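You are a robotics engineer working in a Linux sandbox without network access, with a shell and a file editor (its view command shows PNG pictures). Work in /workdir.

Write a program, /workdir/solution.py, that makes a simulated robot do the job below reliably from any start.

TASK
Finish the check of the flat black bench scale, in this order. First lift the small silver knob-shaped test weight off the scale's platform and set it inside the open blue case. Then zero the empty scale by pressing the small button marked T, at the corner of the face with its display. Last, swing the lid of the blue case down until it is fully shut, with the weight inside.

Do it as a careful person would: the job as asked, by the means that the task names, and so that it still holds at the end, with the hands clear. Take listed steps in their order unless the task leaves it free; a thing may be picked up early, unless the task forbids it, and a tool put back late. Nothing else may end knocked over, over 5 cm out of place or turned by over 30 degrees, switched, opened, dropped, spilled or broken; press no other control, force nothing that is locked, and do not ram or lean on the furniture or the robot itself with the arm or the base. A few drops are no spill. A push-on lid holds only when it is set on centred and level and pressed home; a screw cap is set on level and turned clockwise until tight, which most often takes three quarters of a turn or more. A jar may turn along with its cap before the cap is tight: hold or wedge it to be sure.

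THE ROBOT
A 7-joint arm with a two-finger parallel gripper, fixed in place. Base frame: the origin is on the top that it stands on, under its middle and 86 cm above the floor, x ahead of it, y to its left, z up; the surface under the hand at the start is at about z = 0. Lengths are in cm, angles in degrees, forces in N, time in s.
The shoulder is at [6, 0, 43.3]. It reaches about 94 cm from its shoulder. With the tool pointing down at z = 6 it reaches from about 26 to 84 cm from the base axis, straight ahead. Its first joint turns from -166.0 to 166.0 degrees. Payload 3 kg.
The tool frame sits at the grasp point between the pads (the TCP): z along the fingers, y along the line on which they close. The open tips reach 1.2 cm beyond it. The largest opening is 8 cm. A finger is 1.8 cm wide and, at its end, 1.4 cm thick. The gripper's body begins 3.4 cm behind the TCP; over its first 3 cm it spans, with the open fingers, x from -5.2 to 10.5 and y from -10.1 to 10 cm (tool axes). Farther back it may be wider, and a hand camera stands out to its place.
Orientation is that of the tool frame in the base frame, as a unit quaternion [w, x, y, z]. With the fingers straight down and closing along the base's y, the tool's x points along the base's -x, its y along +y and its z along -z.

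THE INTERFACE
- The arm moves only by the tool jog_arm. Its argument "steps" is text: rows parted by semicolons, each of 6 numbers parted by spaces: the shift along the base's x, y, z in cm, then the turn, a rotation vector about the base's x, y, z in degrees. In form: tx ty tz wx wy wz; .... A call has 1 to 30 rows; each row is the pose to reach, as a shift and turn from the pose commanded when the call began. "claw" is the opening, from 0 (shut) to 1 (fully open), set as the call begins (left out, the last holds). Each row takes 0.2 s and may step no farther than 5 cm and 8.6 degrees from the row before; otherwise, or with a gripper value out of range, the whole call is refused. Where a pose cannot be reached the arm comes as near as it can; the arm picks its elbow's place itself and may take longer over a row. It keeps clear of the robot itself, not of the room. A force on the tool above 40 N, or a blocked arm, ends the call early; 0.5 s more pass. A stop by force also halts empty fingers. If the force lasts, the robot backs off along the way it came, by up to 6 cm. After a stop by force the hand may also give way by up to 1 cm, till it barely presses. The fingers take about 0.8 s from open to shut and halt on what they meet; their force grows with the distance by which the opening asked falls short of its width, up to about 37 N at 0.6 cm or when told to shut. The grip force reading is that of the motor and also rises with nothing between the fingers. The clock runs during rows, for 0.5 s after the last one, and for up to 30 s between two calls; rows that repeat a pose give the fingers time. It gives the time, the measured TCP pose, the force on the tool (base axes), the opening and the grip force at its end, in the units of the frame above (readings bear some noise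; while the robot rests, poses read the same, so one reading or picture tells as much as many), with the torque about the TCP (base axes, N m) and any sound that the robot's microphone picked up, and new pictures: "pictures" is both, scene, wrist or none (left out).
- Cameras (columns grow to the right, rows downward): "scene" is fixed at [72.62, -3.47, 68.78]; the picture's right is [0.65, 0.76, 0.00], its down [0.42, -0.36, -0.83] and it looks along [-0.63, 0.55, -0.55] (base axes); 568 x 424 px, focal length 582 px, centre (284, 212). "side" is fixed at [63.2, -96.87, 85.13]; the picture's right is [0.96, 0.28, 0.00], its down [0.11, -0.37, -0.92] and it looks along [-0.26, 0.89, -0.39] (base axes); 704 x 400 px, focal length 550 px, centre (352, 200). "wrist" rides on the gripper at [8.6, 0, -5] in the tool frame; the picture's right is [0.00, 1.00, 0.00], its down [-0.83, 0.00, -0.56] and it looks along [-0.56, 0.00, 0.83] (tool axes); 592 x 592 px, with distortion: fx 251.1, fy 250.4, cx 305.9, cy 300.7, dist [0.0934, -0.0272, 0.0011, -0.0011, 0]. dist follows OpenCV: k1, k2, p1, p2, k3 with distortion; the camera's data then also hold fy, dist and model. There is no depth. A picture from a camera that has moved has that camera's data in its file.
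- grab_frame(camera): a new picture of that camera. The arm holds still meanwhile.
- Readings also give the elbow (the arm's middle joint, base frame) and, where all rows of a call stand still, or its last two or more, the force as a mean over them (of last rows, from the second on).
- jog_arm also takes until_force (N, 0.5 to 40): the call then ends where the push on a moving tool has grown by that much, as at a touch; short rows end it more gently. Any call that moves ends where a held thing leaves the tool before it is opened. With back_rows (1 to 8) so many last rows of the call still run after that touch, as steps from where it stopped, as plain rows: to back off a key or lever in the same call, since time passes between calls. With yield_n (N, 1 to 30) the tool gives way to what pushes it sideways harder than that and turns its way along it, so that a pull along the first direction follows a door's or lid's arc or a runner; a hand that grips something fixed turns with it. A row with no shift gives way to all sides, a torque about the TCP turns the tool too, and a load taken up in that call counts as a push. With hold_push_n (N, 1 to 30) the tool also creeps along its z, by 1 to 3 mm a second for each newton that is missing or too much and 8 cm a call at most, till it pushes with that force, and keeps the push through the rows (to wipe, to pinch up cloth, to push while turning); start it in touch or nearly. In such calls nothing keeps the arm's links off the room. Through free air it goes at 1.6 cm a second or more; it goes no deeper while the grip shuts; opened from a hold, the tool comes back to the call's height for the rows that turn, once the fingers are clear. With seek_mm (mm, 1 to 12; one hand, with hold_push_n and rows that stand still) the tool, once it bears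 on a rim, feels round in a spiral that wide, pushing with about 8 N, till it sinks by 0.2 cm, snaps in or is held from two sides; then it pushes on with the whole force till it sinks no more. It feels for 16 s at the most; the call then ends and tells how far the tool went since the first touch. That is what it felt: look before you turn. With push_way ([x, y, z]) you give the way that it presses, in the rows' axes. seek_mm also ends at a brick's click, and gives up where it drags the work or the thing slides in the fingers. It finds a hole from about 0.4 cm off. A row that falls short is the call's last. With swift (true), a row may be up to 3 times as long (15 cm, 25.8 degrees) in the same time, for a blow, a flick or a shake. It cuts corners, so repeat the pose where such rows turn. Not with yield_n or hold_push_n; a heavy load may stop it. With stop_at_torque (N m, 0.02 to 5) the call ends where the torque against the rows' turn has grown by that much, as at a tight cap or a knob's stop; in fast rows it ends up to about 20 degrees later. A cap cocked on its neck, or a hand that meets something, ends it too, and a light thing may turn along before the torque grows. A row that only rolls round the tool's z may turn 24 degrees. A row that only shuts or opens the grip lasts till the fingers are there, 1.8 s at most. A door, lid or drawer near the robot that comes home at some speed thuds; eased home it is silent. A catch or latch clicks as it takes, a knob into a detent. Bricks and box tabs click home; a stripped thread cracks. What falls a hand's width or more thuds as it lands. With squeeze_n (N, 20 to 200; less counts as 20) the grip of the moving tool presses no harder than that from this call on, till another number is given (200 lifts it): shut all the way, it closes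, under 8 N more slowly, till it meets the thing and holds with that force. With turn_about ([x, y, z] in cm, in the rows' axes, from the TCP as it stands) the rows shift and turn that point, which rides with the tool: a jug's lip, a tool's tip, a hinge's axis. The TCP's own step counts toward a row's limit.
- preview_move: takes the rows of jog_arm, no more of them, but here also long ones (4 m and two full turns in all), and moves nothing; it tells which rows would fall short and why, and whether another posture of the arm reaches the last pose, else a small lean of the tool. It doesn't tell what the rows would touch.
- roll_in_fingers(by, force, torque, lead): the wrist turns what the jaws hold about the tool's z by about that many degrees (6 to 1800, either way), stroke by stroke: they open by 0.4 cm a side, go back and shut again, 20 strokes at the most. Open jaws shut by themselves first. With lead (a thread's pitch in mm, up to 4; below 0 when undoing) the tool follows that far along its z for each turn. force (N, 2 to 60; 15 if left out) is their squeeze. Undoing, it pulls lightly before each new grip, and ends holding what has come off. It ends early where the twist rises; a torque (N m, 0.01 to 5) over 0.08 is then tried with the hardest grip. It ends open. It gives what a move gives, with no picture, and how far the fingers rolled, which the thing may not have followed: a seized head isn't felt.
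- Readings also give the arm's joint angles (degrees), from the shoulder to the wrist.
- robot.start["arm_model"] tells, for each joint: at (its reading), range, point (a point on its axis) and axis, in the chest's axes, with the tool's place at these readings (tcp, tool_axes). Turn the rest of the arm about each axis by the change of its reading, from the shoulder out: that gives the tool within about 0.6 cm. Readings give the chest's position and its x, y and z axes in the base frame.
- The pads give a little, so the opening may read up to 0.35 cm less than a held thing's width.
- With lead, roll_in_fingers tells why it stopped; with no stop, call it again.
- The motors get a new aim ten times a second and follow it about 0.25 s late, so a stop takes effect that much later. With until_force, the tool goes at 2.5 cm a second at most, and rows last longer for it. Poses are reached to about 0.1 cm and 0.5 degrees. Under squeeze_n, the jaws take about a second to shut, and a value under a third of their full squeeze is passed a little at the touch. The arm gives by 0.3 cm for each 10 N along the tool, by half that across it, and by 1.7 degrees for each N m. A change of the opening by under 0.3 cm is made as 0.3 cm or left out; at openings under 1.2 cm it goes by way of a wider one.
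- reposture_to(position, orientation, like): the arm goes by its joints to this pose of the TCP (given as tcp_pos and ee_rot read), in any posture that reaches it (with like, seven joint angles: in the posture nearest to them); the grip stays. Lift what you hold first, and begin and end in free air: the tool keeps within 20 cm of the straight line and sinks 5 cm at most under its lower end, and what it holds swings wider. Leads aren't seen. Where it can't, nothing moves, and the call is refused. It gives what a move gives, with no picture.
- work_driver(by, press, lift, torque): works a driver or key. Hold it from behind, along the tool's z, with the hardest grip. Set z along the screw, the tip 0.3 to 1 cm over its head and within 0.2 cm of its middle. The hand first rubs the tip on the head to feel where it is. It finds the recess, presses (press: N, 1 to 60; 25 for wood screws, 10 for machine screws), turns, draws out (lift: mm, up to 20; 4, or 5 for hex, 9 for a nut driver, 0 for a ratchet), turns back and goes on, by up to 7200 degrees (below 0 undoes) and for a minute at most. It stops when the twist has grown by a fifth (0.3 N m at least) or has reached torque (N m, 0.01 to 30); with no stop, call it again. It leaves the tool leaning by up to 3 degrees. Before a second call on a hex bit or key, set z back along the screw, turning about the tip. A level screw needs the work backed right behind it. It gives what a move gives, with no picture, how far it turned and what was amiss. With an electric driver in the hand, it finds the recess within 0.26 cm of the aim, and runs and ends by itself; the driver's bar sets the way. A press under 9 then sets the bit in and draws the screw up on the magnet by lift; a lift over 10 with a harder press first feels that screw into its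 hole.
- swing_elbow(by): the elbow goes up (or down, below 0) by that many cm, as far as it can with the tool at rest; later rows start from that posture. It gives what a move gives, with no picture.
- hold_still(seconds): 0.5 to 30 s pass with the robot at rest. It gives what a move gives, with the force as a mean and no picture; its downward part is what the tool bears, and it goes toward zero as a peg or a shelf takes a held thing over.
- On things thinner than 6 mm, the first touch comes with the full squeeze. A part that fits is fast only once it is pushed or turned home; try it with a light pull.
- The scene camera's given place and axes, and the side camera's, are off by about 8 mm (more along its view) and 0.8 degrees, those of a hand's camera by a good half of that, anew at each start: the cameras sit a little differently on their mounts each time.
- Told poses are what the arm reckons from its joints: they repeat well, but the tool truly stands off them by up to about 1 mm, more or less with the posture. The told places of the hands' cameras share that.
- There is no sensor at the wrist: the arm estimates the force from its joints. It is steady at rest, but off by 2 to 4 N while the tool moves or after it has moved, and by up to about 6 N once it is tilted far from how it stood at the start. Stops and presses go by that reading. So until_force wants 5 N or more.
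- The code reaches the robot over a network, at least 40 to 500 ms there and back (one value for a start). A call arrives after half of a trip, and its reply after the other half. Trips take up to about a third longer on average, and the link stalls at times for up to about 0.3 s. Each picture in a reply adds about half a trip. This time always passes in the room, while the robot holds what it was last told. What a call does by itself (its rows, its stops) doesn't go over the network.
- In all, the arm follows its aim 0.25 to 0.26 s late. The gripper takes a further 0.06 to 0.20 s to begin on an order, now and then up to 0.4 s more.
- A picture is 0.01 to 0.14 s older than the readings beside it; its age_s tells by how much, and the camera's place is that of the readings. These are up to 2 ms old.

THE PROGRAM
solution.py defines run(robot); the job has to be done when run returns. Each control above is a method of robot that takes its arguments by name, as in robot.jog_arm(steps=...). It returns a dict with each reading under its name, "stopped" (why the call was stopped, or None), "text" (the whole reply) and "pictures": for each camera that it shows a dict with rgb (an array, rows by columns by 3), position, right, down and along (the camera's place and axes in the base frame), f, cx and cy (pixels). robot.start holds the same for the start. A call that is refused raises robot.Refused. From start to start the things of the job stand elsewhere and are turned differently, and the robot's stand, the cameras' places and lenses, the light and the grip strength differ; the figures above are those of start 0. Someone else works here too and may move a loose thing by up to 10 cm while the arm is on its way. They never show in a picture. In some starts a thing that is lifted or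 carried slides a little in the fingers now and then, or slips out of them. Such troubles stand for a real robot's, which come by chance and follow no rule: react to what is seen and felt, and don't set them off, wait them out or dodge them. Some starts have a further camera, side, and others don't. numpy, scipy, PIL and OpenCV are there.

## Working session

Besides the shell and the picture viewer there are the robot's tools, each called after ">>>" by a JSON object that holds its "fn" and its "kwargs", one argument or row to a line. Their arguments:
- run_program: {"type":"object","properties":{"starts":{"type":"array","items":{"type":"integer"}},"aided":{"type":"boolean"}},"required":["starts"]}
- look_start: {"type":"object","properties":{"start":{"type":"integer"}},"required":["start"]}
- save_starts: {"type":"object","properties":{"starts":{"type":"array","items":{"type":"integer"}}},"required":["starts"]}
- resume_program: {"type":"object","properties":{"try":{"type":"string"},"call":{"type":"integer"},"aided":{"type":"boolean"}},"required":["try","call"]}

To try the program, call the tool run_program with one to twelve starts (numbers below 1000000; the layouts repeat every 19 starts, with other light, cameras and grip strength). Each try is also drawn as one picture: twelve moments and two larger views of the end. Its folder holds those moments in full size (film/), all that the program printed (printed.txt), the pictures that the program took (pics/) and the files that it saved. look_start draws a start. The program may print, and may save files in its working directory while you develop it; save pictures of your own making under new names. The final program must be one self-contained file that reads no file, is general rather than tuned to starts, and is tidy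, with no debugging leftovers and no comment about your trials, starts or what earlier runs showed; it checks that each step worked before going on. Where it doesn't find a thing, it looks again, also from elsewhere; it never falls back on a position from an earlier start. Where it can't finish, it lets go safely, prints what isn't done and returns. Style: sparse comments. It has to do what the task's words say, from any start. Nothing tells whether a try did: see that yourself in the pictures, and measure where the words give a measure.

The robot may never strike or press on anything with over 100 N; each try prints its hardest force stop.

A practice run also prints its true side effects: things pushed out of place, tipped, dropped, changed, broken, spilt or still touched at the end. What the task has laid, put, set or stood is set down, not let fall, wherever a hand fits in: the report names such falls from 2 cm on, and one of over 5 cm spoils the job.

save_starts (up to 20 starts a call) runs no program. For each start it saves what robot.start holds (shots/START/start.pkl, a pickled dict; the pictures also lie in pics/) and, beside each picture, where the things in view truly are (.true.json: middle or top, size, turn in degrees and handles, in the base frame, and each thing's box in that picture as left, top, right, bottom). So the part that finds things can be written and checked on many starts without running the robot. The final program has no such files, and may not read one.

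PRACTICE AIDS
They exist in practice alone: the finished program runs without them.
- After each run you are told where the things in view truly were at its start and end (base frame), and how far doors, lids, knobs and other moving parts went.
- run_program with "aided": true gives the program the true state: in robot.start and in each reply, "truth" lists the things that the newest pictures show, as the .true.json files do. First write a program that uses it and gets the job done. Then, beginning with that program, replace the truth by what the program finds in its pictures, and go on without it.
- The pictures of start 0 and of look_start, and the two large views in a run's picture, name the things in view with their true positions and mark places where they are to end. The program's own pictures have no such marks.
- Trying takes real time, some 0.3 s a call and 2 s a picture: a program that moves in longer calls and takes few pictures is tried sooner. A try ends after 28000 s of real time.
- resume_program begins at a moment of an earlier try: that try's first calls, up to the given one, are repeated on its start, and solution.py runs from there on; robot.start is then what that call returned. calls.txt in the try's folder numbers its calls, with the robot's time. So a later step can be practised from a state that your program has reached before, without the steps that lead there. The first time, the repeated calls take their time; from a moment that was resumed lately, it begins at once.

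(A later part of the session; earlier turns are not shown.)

View /workdir/v/m_scene.png

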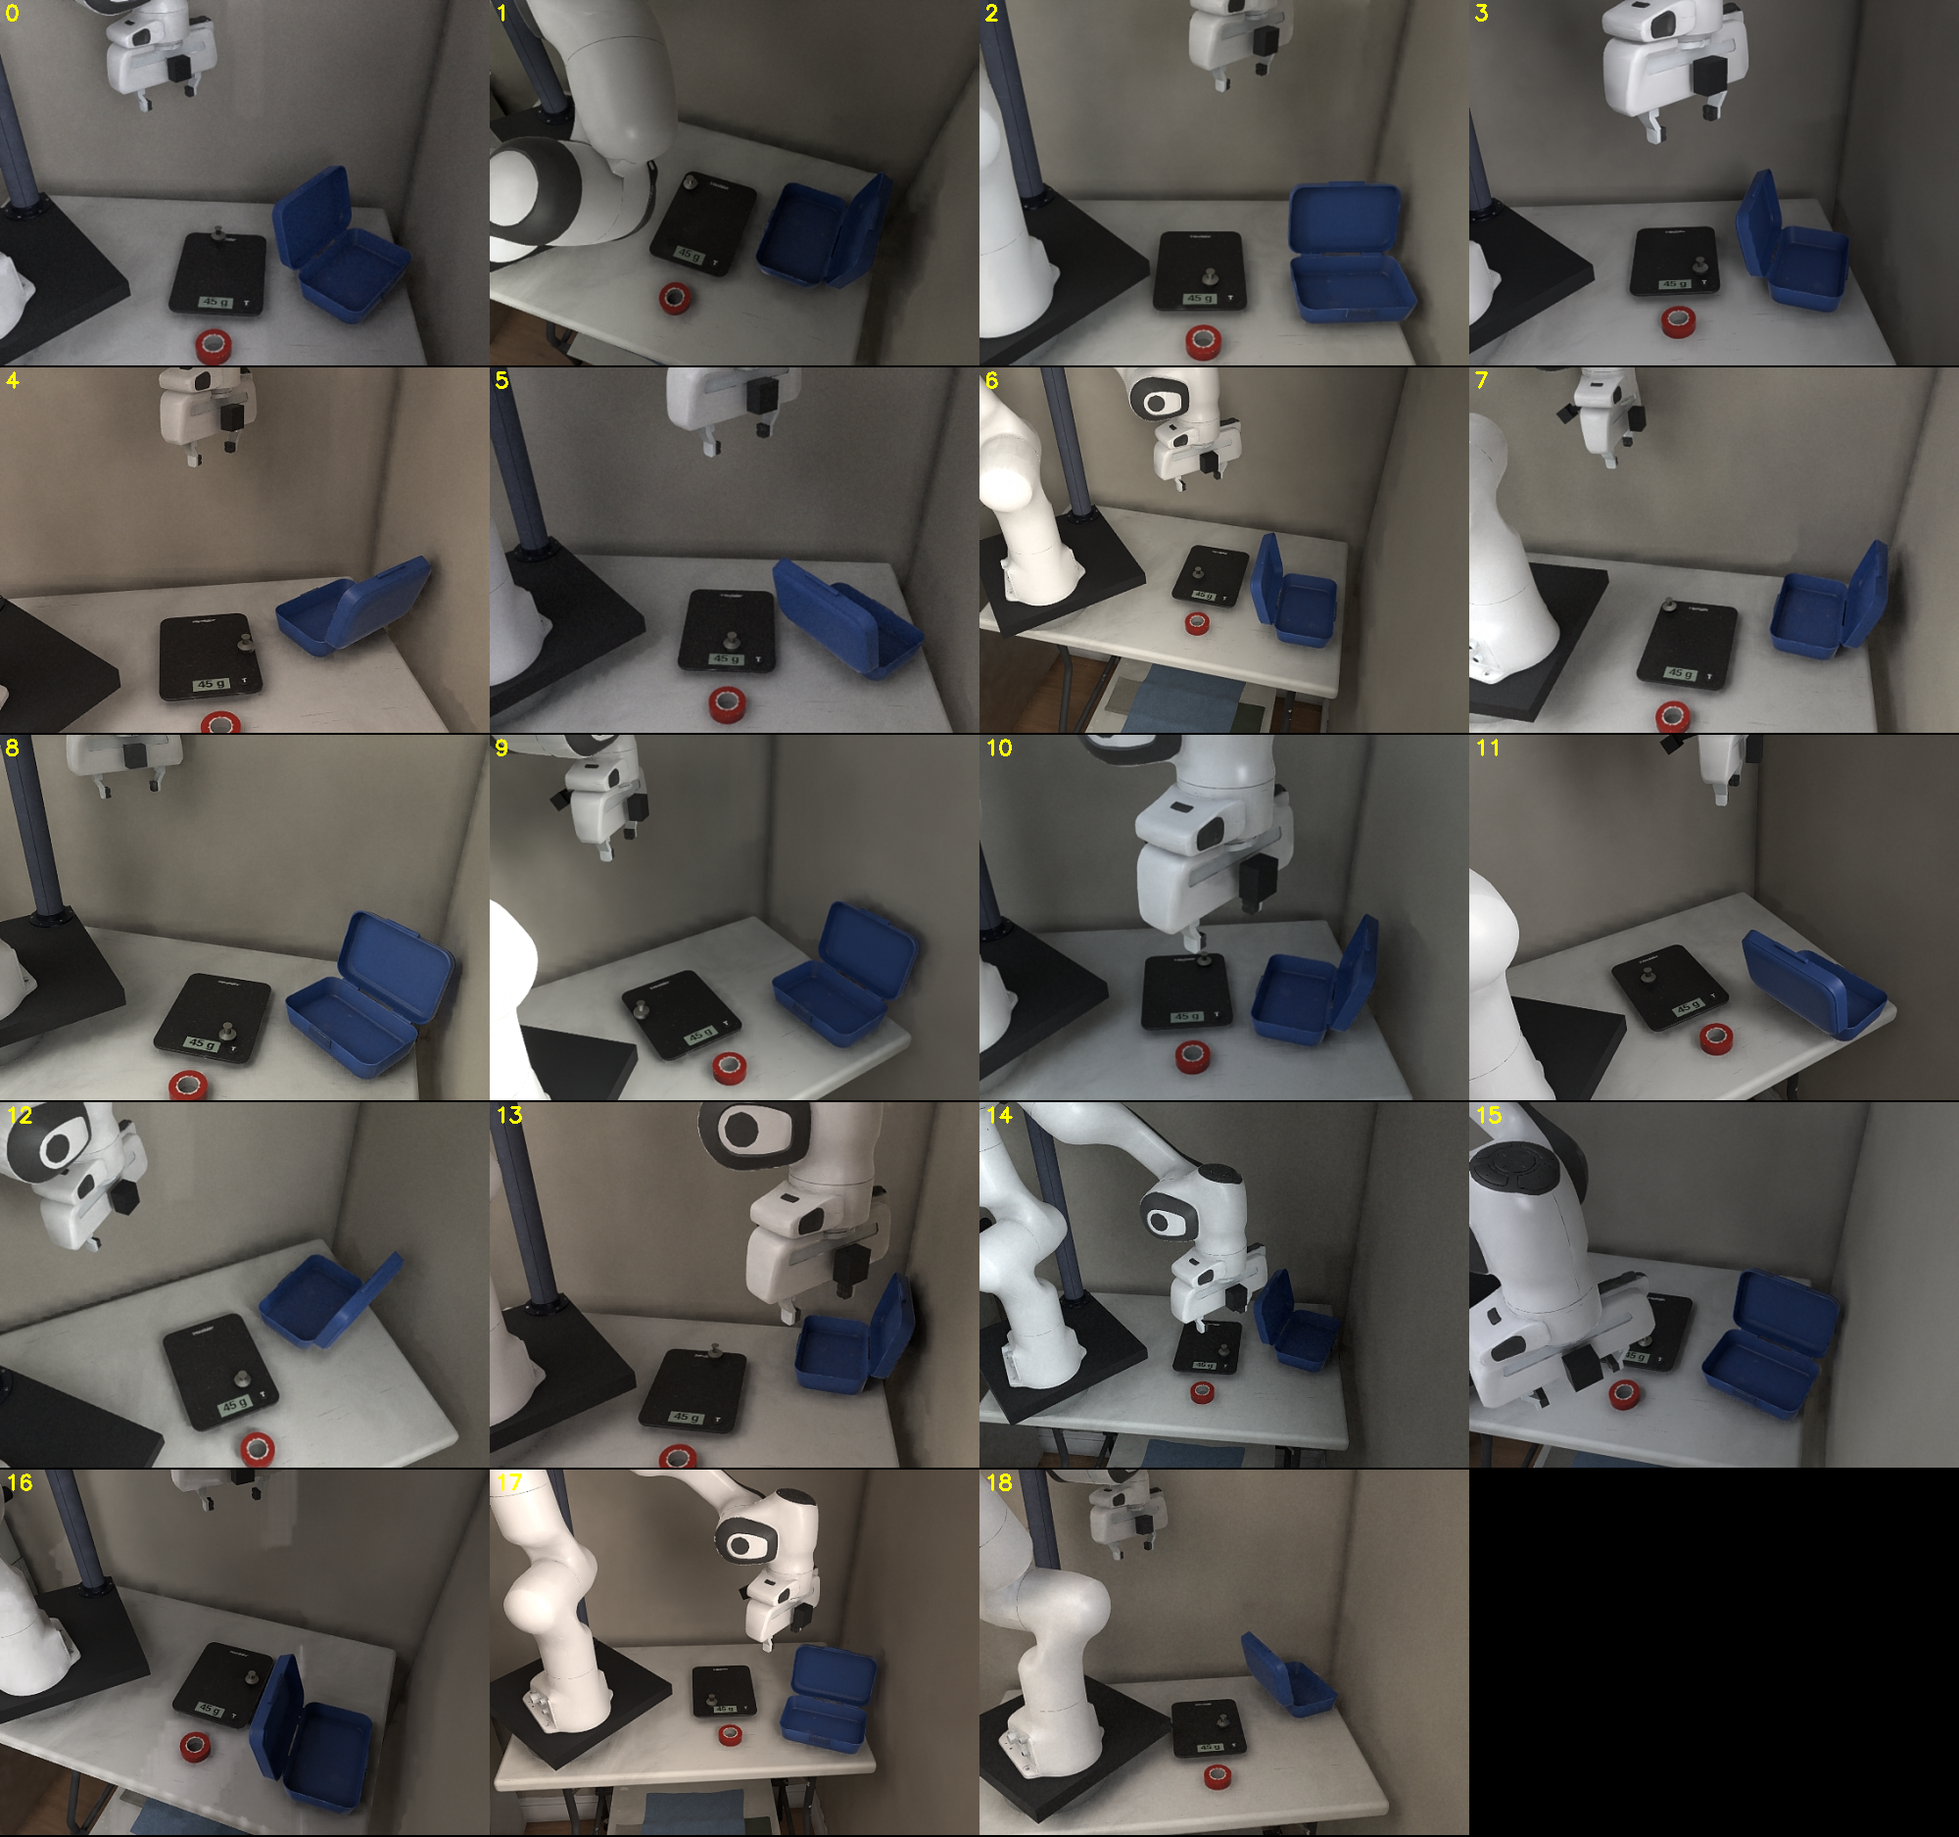

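View /workdir/v/m_wrist1.png

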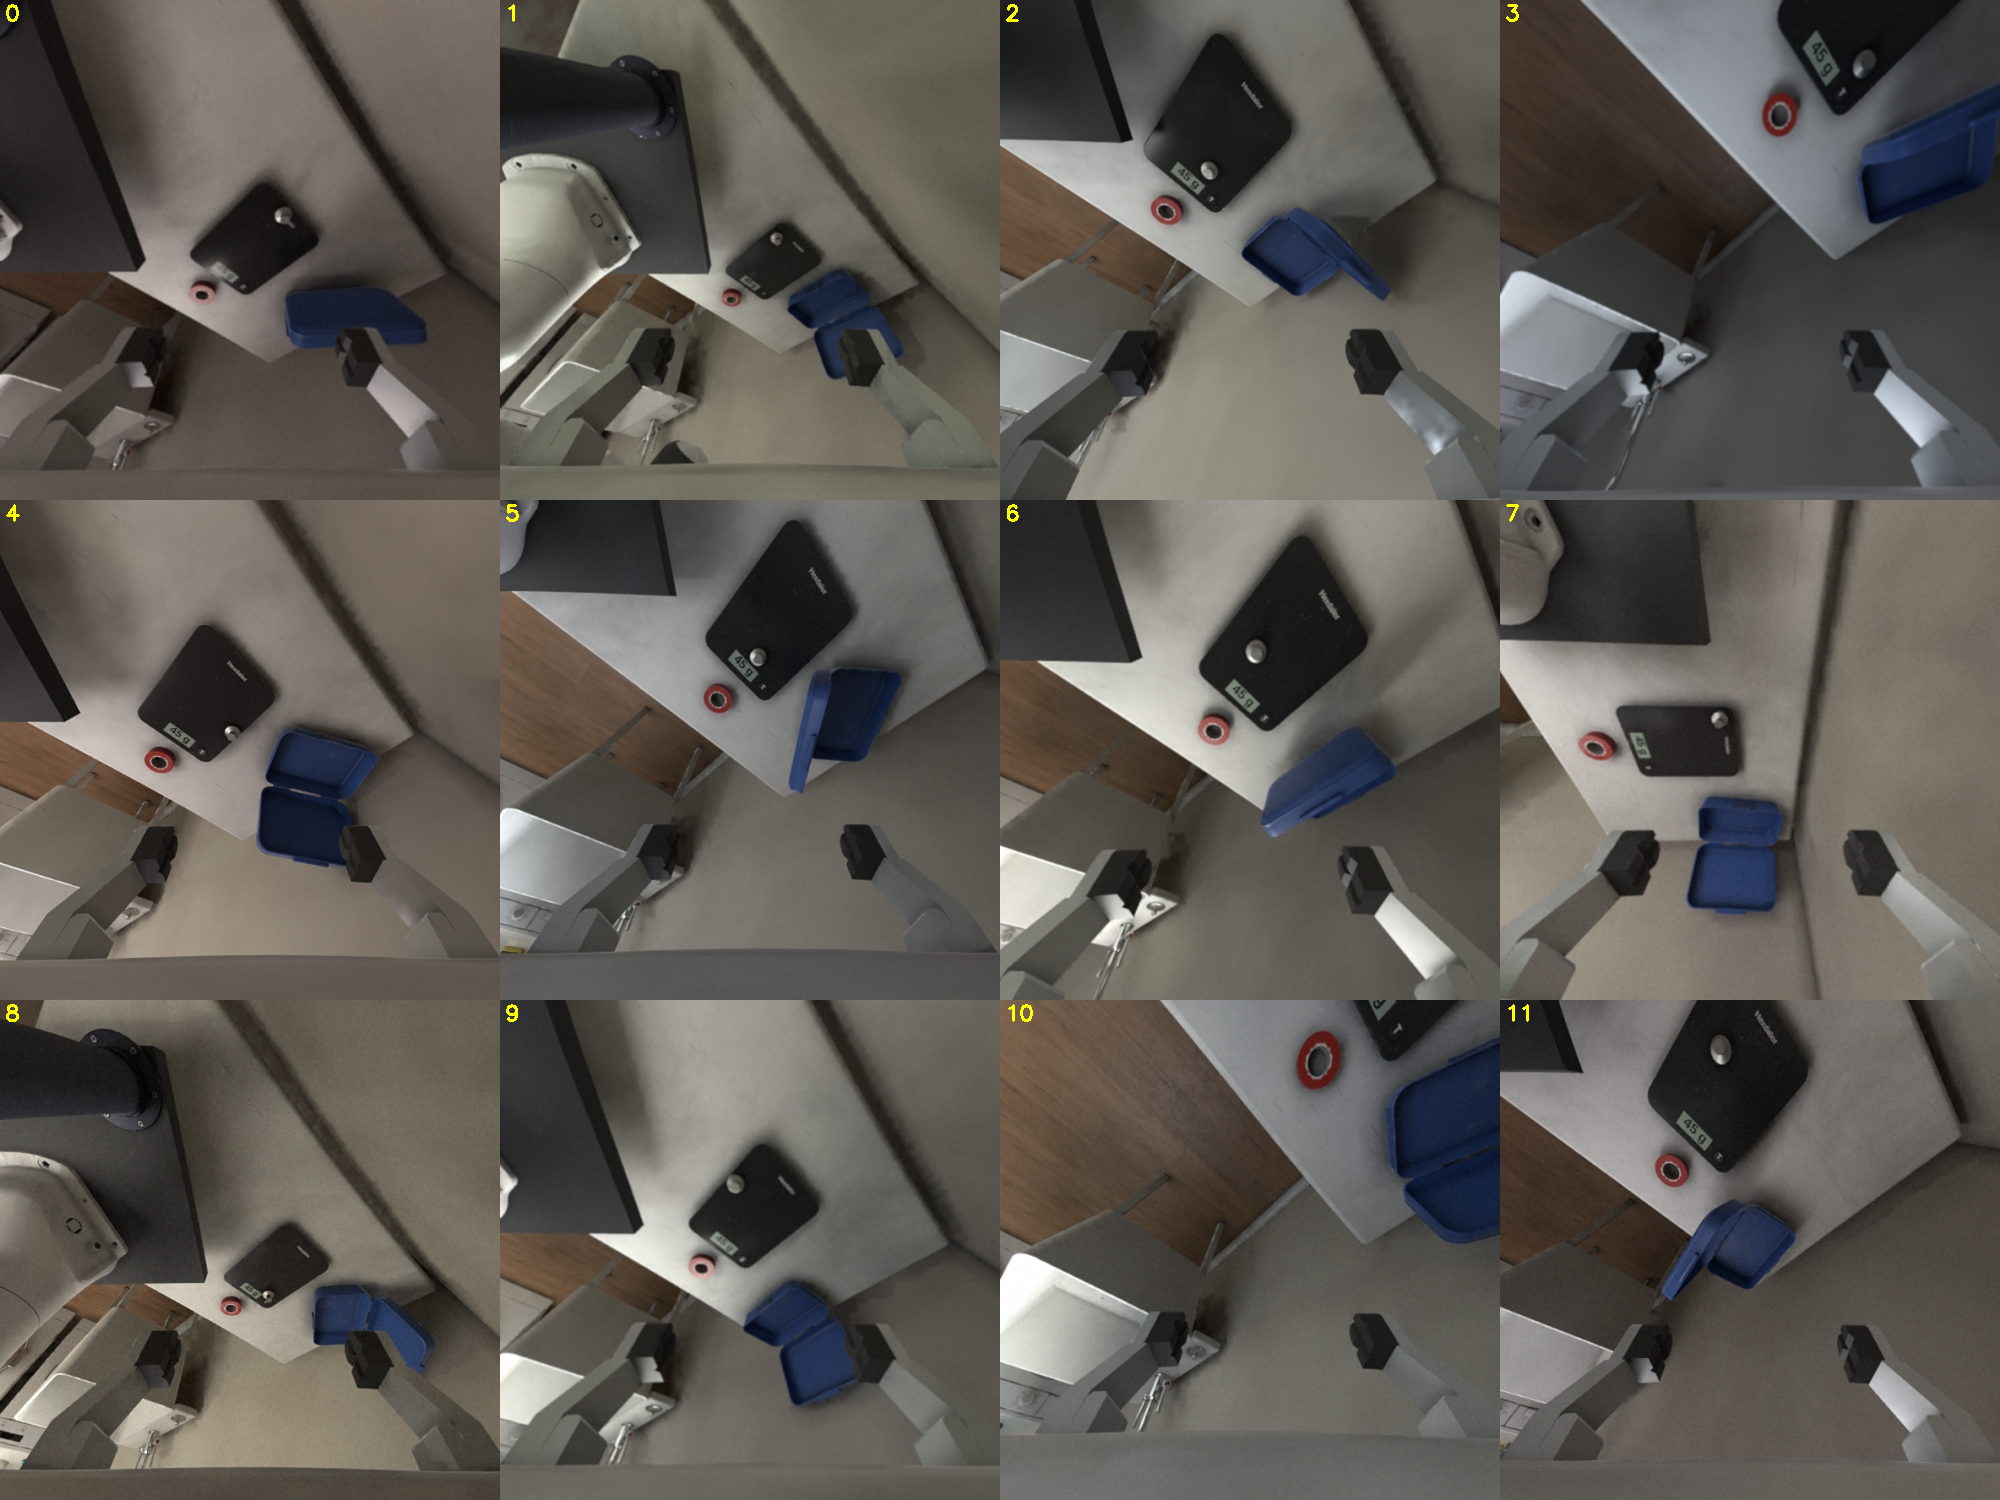

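View /workdir/v/m_side.png

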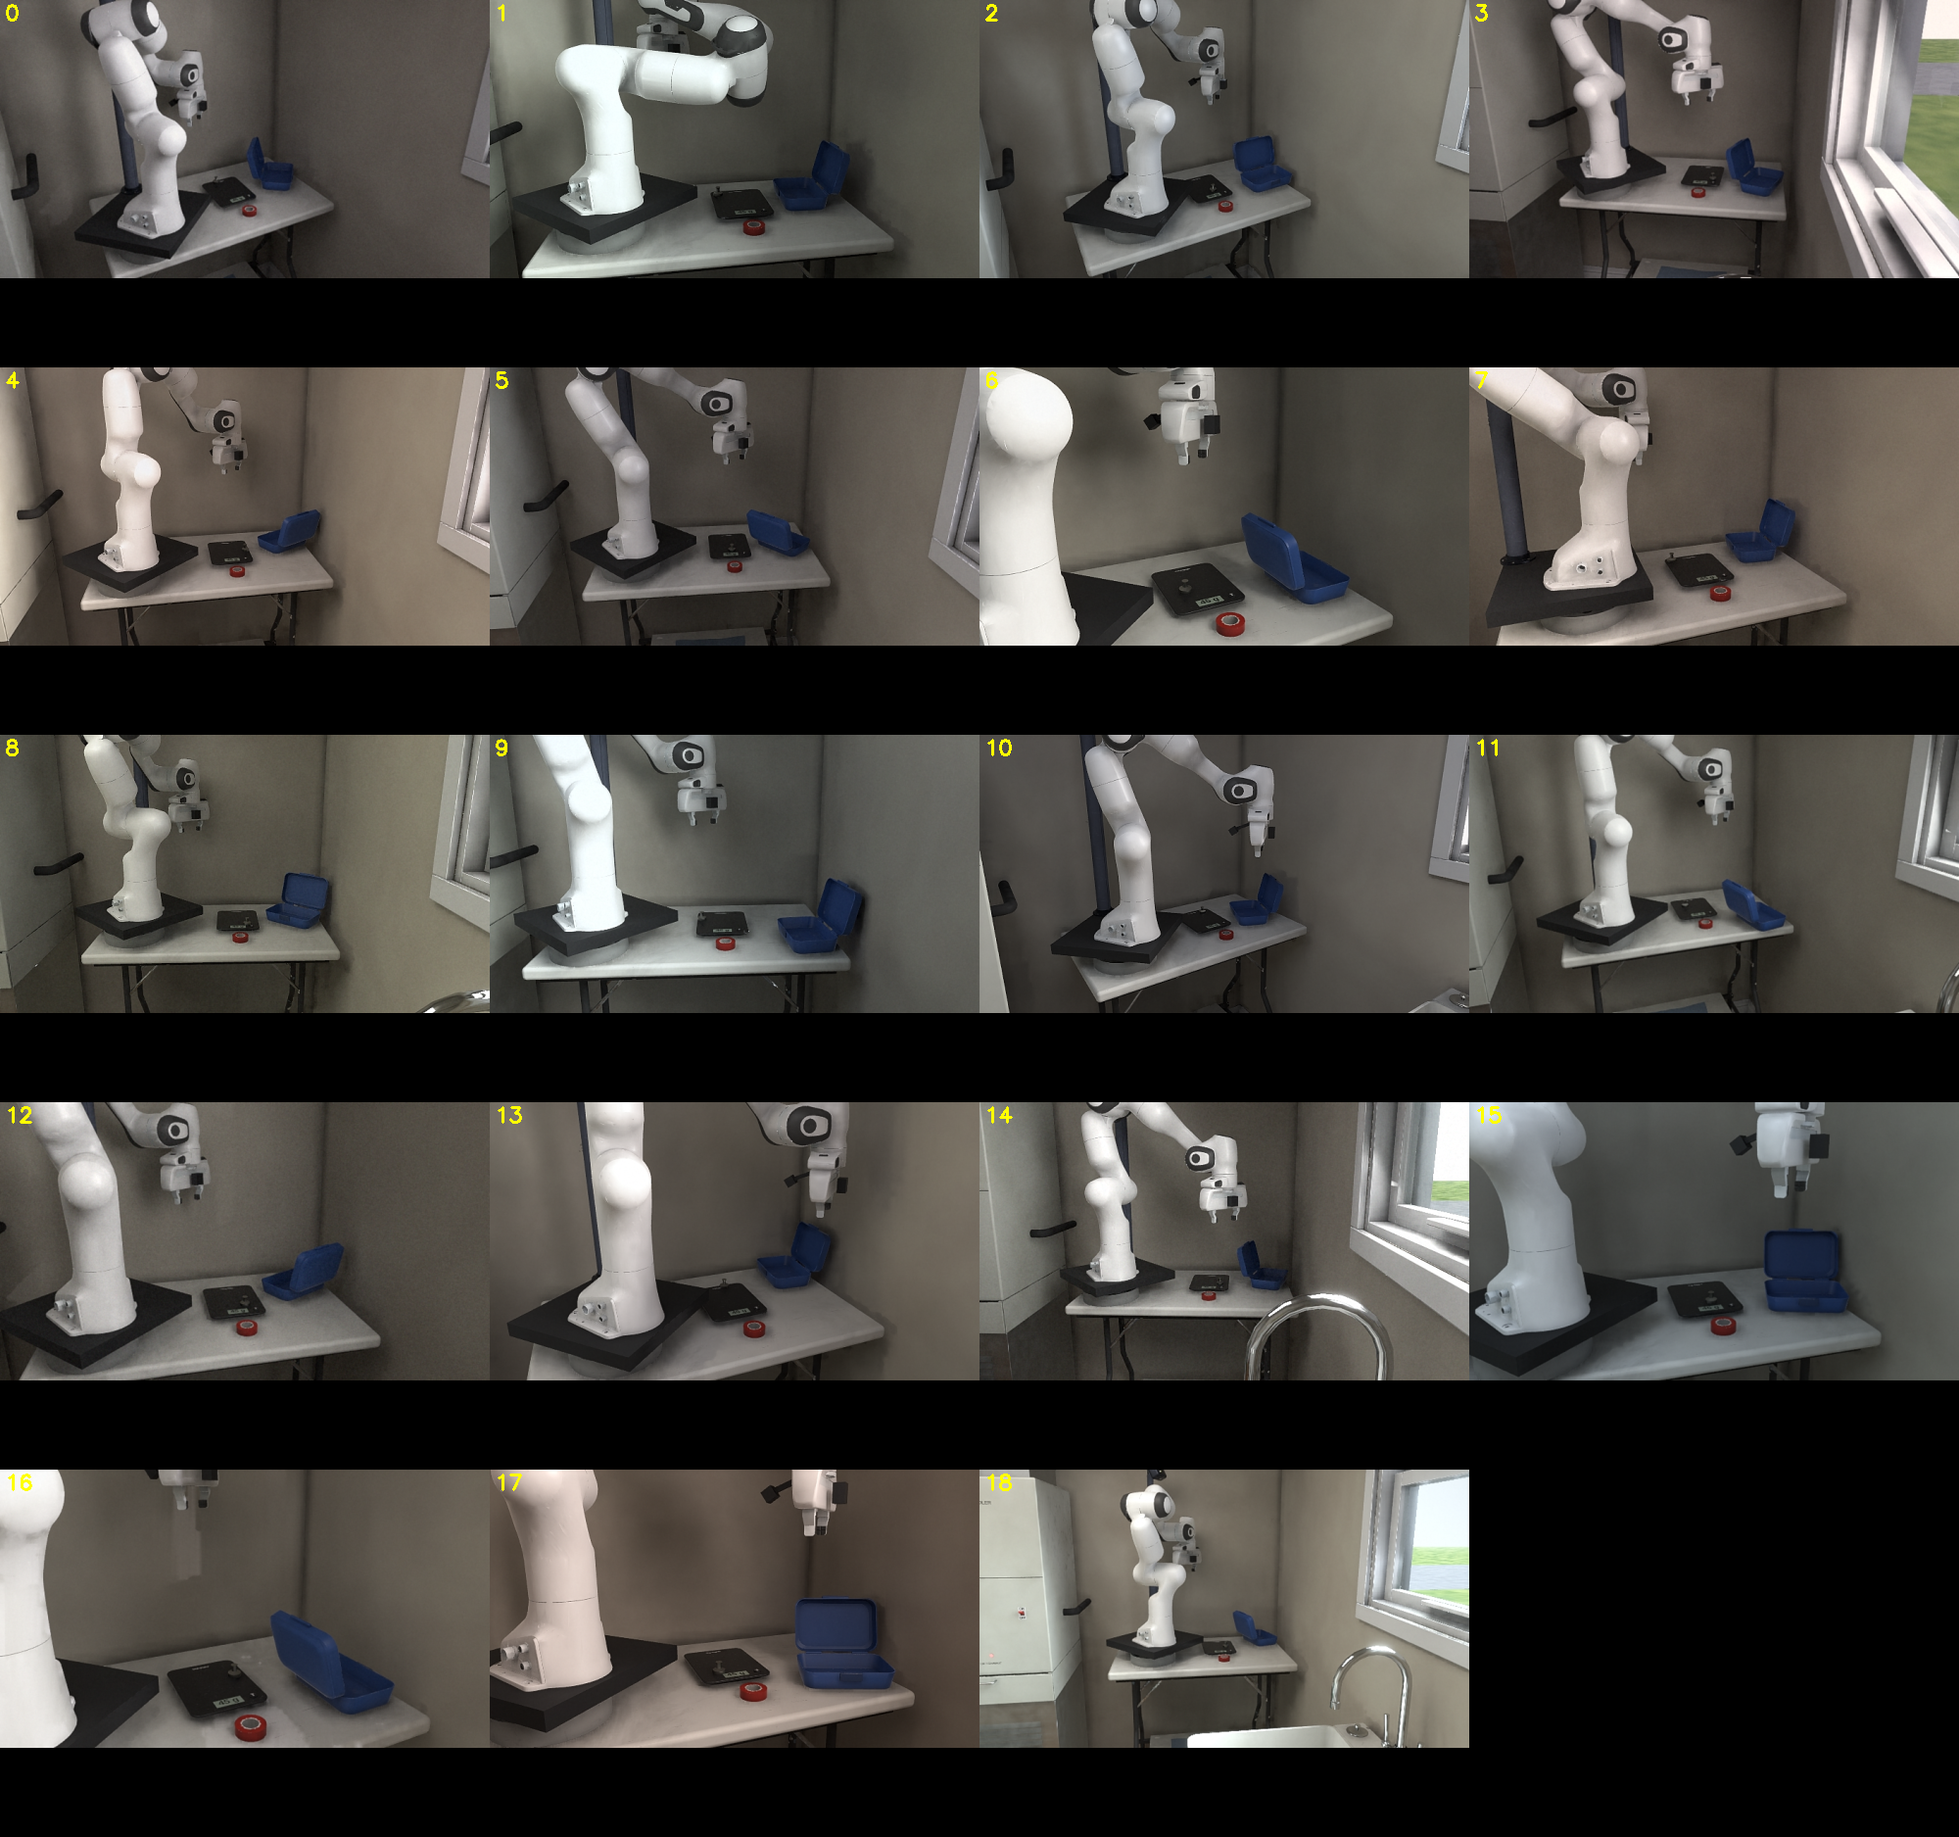

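```bash
cd /workdir; cat > dev.py <<'E'
import pickle, json, glob, numpy as np, cv2
def load(i):
    s=pickle.load(open(f'/workdir/shots/{i}/start.pkl','rb'))
    T={}
    for f in glob.glob(f'/workdir/shots/{i}/pics/*.true.json'):
        for t in json.load(open(f))['things']:
            if t['name']=='lunch box' and 'top' in t: t['centre']=t['top']
            T[t['name']]=t
    if 'tint scale' not in T:
        b=T['tint scale tare button']['centre']; T['tint scale']={'centre':[b[0]-9.95,b[1]+2.2,.9],'yaw':45.}
    return s,T
def proj(p,P):
    d=P-p['position']; z=d@p['along']; z=np.where(z>0.5,z,np.nan)
    x=d@p['right']/z; y=d@p['down']/z
    if 'dist' in p:
        k1,k2,p1,p2,k3=p['dist']; r2=x*x+y*y; k=1+k1*r2+k2*r2*r2+k3*r2**3
        k=np.where(r2<3,k,np.nan)
        x,y=x*k+2*p1*x*y+p2*(r2+2*x*x),y*k+p1*(r2+2*y*y)+2*p2*x*y
    return np.stack([p['cx']+p['f']*x,p['cy']+p.get('fy',p['f'])*y],-1)
def ortho(p,c,yaw,ur,vr,res,z=0):
    u,v=np.meshgrid(np.arange(ur[0],ur[1],res),np.arange(vr[1],vr[0],-res))
    a=np.radians(yaw); P=np.stack([c[0]+u*np.cos(a)-v*np.sin(a),c[1]+u*np.sin(a)+v*np.cos(a),u*0+z],-1)
    uv=np.nan_to_num(proj(p,P),nan=-10).astype(np.float32)
    return cv2.remap(p['rgb'],uv[...,0],uv[...,1],cv2.INTER_LINEAR)
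E
python3 - <<'E'
from dev import *
for i in range(19):
    s,T=load(i); c=np.array(T['tint scale']['centre'][:2]); a=np.radians(T['tint scale']['yaw']); R=np.array([[np.cos(a),np.sin(a)],[-np.sin(a),np.cos(a)]])
    f=lambda p:np.round(R@(np.array(p[:2])-c),1)
    ax=R@np.array(T['lunch box lid']['axis'][:2]); h=f(T['lunch box lid']['handles'][0])
    print(i,'base',f([0,0]),'knob',f(T['cabinet knob']['centre']),'btn',f(T['tint scale tare button']['centre']),'case',f(T['lunch box']['centre']),(T['lunch box']['yaw']-T['tint scale']['yaw']+180)%360-180,'lidtop',np.round(h+10.5*ax,1),np.round(h-10.5*ax,1))
ims=[]
for i,cam in [(1,'wrist'),(8,'wrist'),(7,'wrist'),(12,'scene'),(6,'scene'),(4,'wrist')]:
    s,T=load(i)
    o=ortho(s['pictures'][cam],T['tint scale']['centre'],T['tint scale']['yaw'],(-70,60),(-45,45),.2)[:,:,::-1].copy()
    for u in range(-70,60,10): cv2.line(o,(int((u+70)*5),0),(int((u+70)*5),450),(0,255,255) if u==0 else (0,120,120),1)
    for v in range(-40,45,10): cv2.line(o,(0,int((45-v)*5)),(650,int((45-v)*5)),(0,255,255) if v==0 else (0,120,120),1)
    ims.append(o)
cv2.imwrite('v/o.png',np.vstack([np.hstack(ims[k:k+2]) for k in (0,2,4)]))
E
```

```text
0 base [-39.3 -17.5] knob [-1.5  9.3] btn [ 5.5 -8.6] case [25.5  0.1] 52.0 lidtop [10.  -1.1] [23.  15.3]
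1 base [-39.4 -12.6] knob [-6.2  7. ] btn [ 5.5 -8.6] case [20.   2.9] -93.0 lidtop [31.8 12.9] [30.8 -8.1]
2 base [-34.3 -12.5] knob [ 1.9 -4.3] btn [ 5.5 -8.6] case [27.5 -6.6] 2.0 lidtop [16.7  4.5] [37.7  5.1]
3 base [-39.4 -17.5] knob [ 4.8 -4.7] btn [ 5.5 -8.6] case [26.3 -5.2] 70.0 lidtop [ 12.  -11.2] [19.2  8.6]
4 base [-39.3 -17.5] knob [ 6.9 -0.2] btn [ 5.5 -8.6] case [25.2  6.9] -152.0 lidtop [40.   1.9] [21.4 -8.1]
5 base [-39.4 -12.5] knob [ 0.8 -5.3] btn [ 5.4 -8.6] case [23.4 -0.2] 131.0 lidtop [ 21.6 -15.6] [8.  0.4]
6 base [-39.3 -17.5] knob [-3.3 -1.9] btn [ 5.5 -8.6] case [26.1 -7.8] 90.0 lidtop [ 14.8 -18.4] [14.6  2.6]
7 base [-34.3 -12.5] knob [-6.3  8.2] btn [ 5.5 -8.6] case [23.4 10.6] -97.0 lidtop [36.1 19.5] [33.3 -1.3]
8 base [-39.4 -12.5] knob [ 3.7 -5.9] btn [ 5.4 -8.6] case [23.5  2. ] -39.0 lidtop [22.5 17.4] [38.9  4.4]
9 base [-39.3 -17.5] knob [-6.9  2.8] btn [ 5.5 -8.6] case [ 25.8 -14.2] -85.0 lidtop [36.1 -2.7] [ 38.1 -23.7]
10 base [-39.4 -12.6] knob [4.  7.2] btn [ 5.5 -8.6] case [20.8 -5.5] -111.0 lidtop [35.3  0.1] [ 27.5 -19.5]
11 base [-39.3 -17.5] knob [-3.   2.7] btn [ 5.5 -8.6] case [ 23.8 -19.5] 101.0 lidtop [ 14.6 -31.9] [ 10.6 -11.3]
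12 base [-39.3 -17.5] knob [ 3.1 -4.7] btn [ 5.5 -8.6] case [23.3  7.3] -153.0 lidtop [37.8  1.9] [19.  -7.7]
13 base [-34.3 -12.5] knob [2.1 9.3] btn [ 5.5 -8.6] case [25.7 13. ] -96.0 lidtop [38.1 22.3] [35.9  1.3]
14 base [-39.4 -17.5] knob [ 4.5 -3.5] btn [ 5.5 -8.6] case [27.2  3.9] 71.0 lidtop [13.  -2.4] [19.8 17.4]
15 base [-39.4 -17.5] knob [ 1.2 -4.6] btn [ 5.5 -8.6] case [26.1 -8.5] -19.0 lidtop [19.9  5.7] [39.7 -1.1]
16 base [-39.4 -12.5] knob [5.7 1.9] btn [ 5.4 -8.6] case [ 25.9 -11.3] 91.0 lidtop [ 14.7 -22. ] [14.3 -1. ]
17 base [-39.3 -12.4] knob [-3.4 -6.1] btn [ 5.5 -8.5] case [ 24.6 -16.3] -22.0 lidtop [19.1 -1.8] [38.5 -9.6]
18 base [-34.3 -12.5] knob [ 3.9 -0.4] btn [ 5.5 -8.6] case [25.9 13.1] 107.0 lidtop [18.1 -0.2] [12.1 19.8]
```

View /workdir/v/o.png

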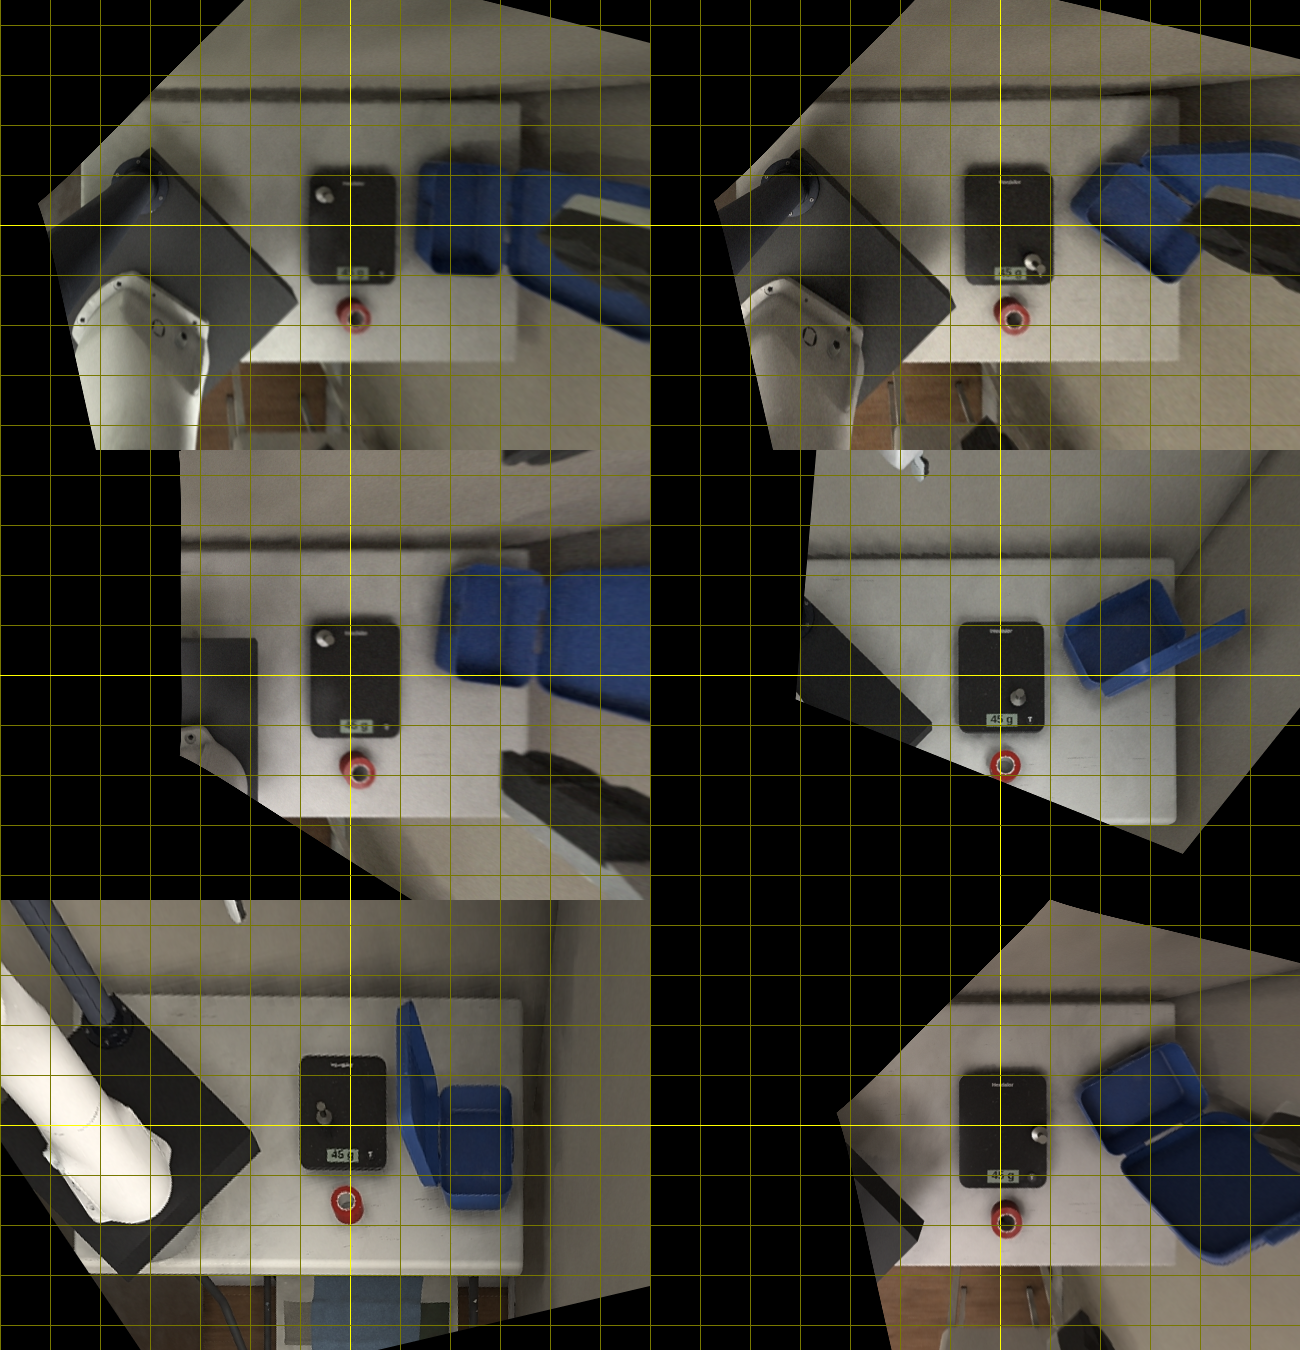

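```bash
cd /workdir; python3 - <<'E'
from dev import *
from scipy.ndimage import gaussian_filter
# vertical dark line search
U=np.arange(34,50,.25);V=np.arange(22,34,.25); Z=np.arange(22,45,.5)
tot=np.zeros((len(V),len(U)))
for i in range(19):
    s,T=load(i); c=T['tint scale']['centre']; a=np.radians(T['tint scale']['yaw'])
    for cam in('scene','side'):
        p=s['pictures'][cam]; g=np.log(p['rgb'].astype(float).mean(2)+5)
        r=gaussian_filter(g,2,order=(0,2))
        r=np.clip(r,-.005,.005)
        v,u,z=np.meshgrid(V,U,Z,indexing='ij')
        P=np.stack([c[0]+u*np.cos(a)-v*np.sin(a),c[1]+u*np.sin(a)+v*np.cos(a),z],-1)
        uv=np.nan_to_num(proj(p,P),nan=-10).astype(np.float32).reshape(len(V),-1,2)
        tot+=cv2.remap(r.astype(np.float32),uv[...,0],uv[...,1],1).reshape(u.shape).mean(2)
k=np.unravel_index(tot.argmax(),tot.shape); print(U[k[1]],V[k[0]])
for j in range(0,len(V),4): print(V[j],U[tot[j].argmax()],tot[j].max())
E
cat > solution.py <<'E'
import numpy as np, pickle
from scipy.spatial.transform import Rotation as Rot
def run(robot):
    st=robot.start
    print(st.keys()); print(st['truth'])
    S={'p':np.array(st['tcp_pos']),'R':Rot.from_quat(st['ee_rot'],scalar_first=True)}
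    log=[]
    def go(p,yaw,tilt=0,**kw):
        R=Rot.from_euler('z',yaw,degrees=True)*Rot.from_euler('y',180+tilt,degrees=True)
        d=np.array(p)-S['p']; w=(R*S['R'].inv()).as_rotvec(degrees=True)
        n=int(max(np.linalg.norm(d)/3,np.linalg.norm(w)/7,1))+1
        r=robot.jog_arm(steps=';'.join(' '.join(f'{x:.3f}' for x in np.r_[d,w]*(k+1)/n) for k in range(n)),**kw)
        S['p']=np.array(p,float);S['R']=R
        print(p,yaw,tilt,r['text']); log.append(r)
        return r
    go([15,40,28],0,pictures='wrist')
    go([22,47,28],45,pictures='both')
    go([19.8,31.4,22],45,pictures='wrist')
    go([19.8,31.4,12],45,pictures='wrist')
    go([19.8,31.4,7],45,pictures='wrist')
    go([19.8,31.4,3.6],45,pictures='wrist')
    go([19.8,31.4,3.6],45,claw=0)
    go([19.8,31.4,3.6],45,pictures='wrist')
    go([19.8,31.4,9],45,pictures='both')
    go([19.8,31.4,3.6],45)
    go([19.8,31.4,3.6],45,claw=1)
    go([19.8,31.4,25],45)
    go([42,45,25],90,pictures='wrist')
    go([42,45,25],135,pictures='wrist')
    print(robot.preview_move(steps='0 0 0 0 0 100')['text'])
    print(robot.preview_move(steps='0 0 0 0 0 -100'))
    print(robot.grab_frame(camera='side').keys())
    pickle.dump(log,open('log.pkl','wb'))
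E
```

```text
39.5 25.25
22.0 38.25 0.07448712894984055
23.0 38.5 0.09353843005374074
24.0 39.0 0.09994285926222801
25.0 39.25 0.1011677955975756
26.0 39.75 0.09754703007638454
27.0 39.75 0.0896606735768728
28.0 40.25 0.08343076705932617
29.0 40.5 0.07469535991549492
30.0 40.75 0.060687705829877814
31.0 41.5 0.05122423666762188
32.0 41.75 0.046504753886438266
33.0 42.0 0.03891603532247245
```

>>> {"fn": "run_program", "kwargs": {
  "starts": [2],
  "aided": true
}}

```text
start 2: the program ran to its end; ended at 26 s after 17 calls; force stops 0; side effects: none; picture: runs/002_start2/film.png
truly, at the start (base frame, cm): cabinet knob middle [19.8, 31.4, 3.2], turned -51.0 degrees; lunch box top [39.5, 47.9, 0.4], turned 47.0 degrees; tint scale tare button middle [25.4, 30.9, 1.9], slid to -0.0 (shut 0.0, open 0.2); lunch box lid middle [31.4, 55.6, 11.0], turned to 105.0 degrees (shut 0.0, open 105.0); tint scale middle [15.4, 33.1, 0.9], turned 45.0 degrees; electrical tape roll middle [28.3, 21.2, 1.0], turned -135.0 degrees; lunch box middle [39.5, 47.9, 2.2], turned 47.0 degrees
truly, at the end (base frame, cm): cabinet knob middle [19.7, 31.4, 3.2], turned -51.0 degrees; lunch box top [39.5, 47.9, 0.4], turned 47.0 degrees; tint scale tare button middle [25.4, 30.9, 1.9], slid to -0.0 (shut 0.0, open 0.2); lunch box lid middle [31.4, 55.6, 11.0], turned to 105.0 degrees (shut 0.0, open 105.0); lunch box middle [39.5, 47.9, 2.2], turned 47.0 degrees; electrical tape roll middle [28.3, 21.2, 1.0], turned -135.0 degrees; tint scale middle [15.4, 33.1, 0.9], turned 45.0 degrees
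truly, parts that move: tint scale tare button slides from 0 (shut) to 2 (open) mm: -0 at the start, -0 to -0 on the way, -0 at the end; lunch box lid turns from 0 (shut) to 105 (open) degrees: 105 at the start, 105 to 105 on the way, 105 at the end
0.0, 0.0, 1.0]]
[19.8, 31.4, 25] 45 0 t: 20.1
tcp_pos: [19.79, 31.31, 24.96]
ee_rot: [-0.001, -0.382, 0.924, 0.0]
ft_force: [3.2, 0.8, -2.1]
torque: [-0.07, 0.29, -0.11]
grip_width: 8.0
gripper_force: 0.0
joint angles: [68.7, -13.9, -2.8, 166.4, -1.4, 27.6, 22.3]
elbow: [6.51, 0.3, 75.99]
joints allow a turn about the tool's z of: [130.0, -270.0]
chest position: [-0.0, 0.02, 43.3]
chest axes: [[1.0, 0.0, 0.0], [0.0, 1.0, 0.0], [0.0, 0.0, 1.0]]
[42, 45, 25] 90 0 t: 22.6
tcp_pos: [42.05, 44.99, 24.91]
ee_rot: [0.003, 0.708, -0.707, -0.002]
ft_force: [0.3, 0.5, -2.0]
torque: [-0.12, -0.14, -0.06]
grip_width: 8.0
gripper_force: 0.1
joint angles: [60.3, 19.9, -9.2, 121.3, 5.2, 39.5, -42.5]
elbow: [16.31, 15.29, 70.22]
joints allow a turn about the tool's z of: [190.0, -210.0]
chest position: [-0.0, 0.02, 43.3]
chest axes: [[1.0, 0.0, 0.0], [0.0, 1.0, 0.0], [0.0, 0.0, 1.0]]
[42, 45, 25] 135 0 t: 24.9
tcp_pos: [41.98, 45.0, 24.95]
ee_rot: [0.003, 0.924, -0.383, 0.002]
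ft_force: [0.5, -0.6, -0.8]
torque: [0.08, 0.15, 0.02]
grip_width: 8.0
gripper_force: 0.0
joint angles: [52.7, 19.5, -1.3, 121.5, 0.3, 39.2, -83.8]
elbow: [17.33, 14.49, 70.3]
joints allow a turn about the tool's z of: [240.0, -160.0]
chest position: [-0.0, 0.02, 43.3]
chest axes: [[1.0, 0.0, 0.0], [0.0, 1.0, 0.0], [0.0, 0.0, 1.0]]
every row is in reach
{'stopped': None, 'text': 'every row is in reach', 'every row is in reach': '', 'truth': [{'name': 'cabinet knob', 'centre': [19.7, 31.4, 3.2], 'size': [3.2, 3.0, 2.7], 'yaw': -51.0, 'tilt': 0, 'foot_top_z': [1.8, 4.5]}, {'name': 'lunch box', 'top': [39.5, 47.9, 0.4], 'size': [18.2, 11.0], 'yaw': 47.0}, {'name': 'tint scale tare button', 'centre': [25.4, 30.9, 1.9], 'handles': [[25.4, 30.9, 2.1]], 'moves': 'slides', 'axis': [0.0, 0.0, -1.0], 'now': -0.0, 'shut_open': [0.0, 0.2]}, {'name': 'lunch box lid', 'centre': [31.4, 55.6, 11.0], 'handles': [[31.2, 55.7, 18.1]], 'moves': 'turns', 'axis': [-0.69, -0.73, 0.0], 'pivot': [34.4, 52.8, 4.5], 'now': 105.0, 'shut_open': [0.0, 105.0]}, {'name': 'lunch box', 'centre': [39.5, 47.9, 2.2], 'size': [21.0, 13.8, 4.3], 'yaw': 47.0, 'tilt': 0, 'foot_top_z': [0.0, 4.3]}, {'name': 'electrical tape roll', 'centre': [28.3, 21.2, 1.0], 'size': [6.0, 5.7, 1.9], 'yaw': -135.0, 'tilt': 0, 'foot_top_z': [0.0, 1.9]}, {'name': 'tint scale', 'centre': [15.4, 33.1, 0.9], 'size': [17.0, 22.0, 1.8], 'yaw': 45.0, 'tilt': 0, 'foot_top_z': [0.0, 1.8]}], 'pictures': {}}
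dict_keys(['stopped', 'text', 'taken', 'truth', 'pictures'])
```

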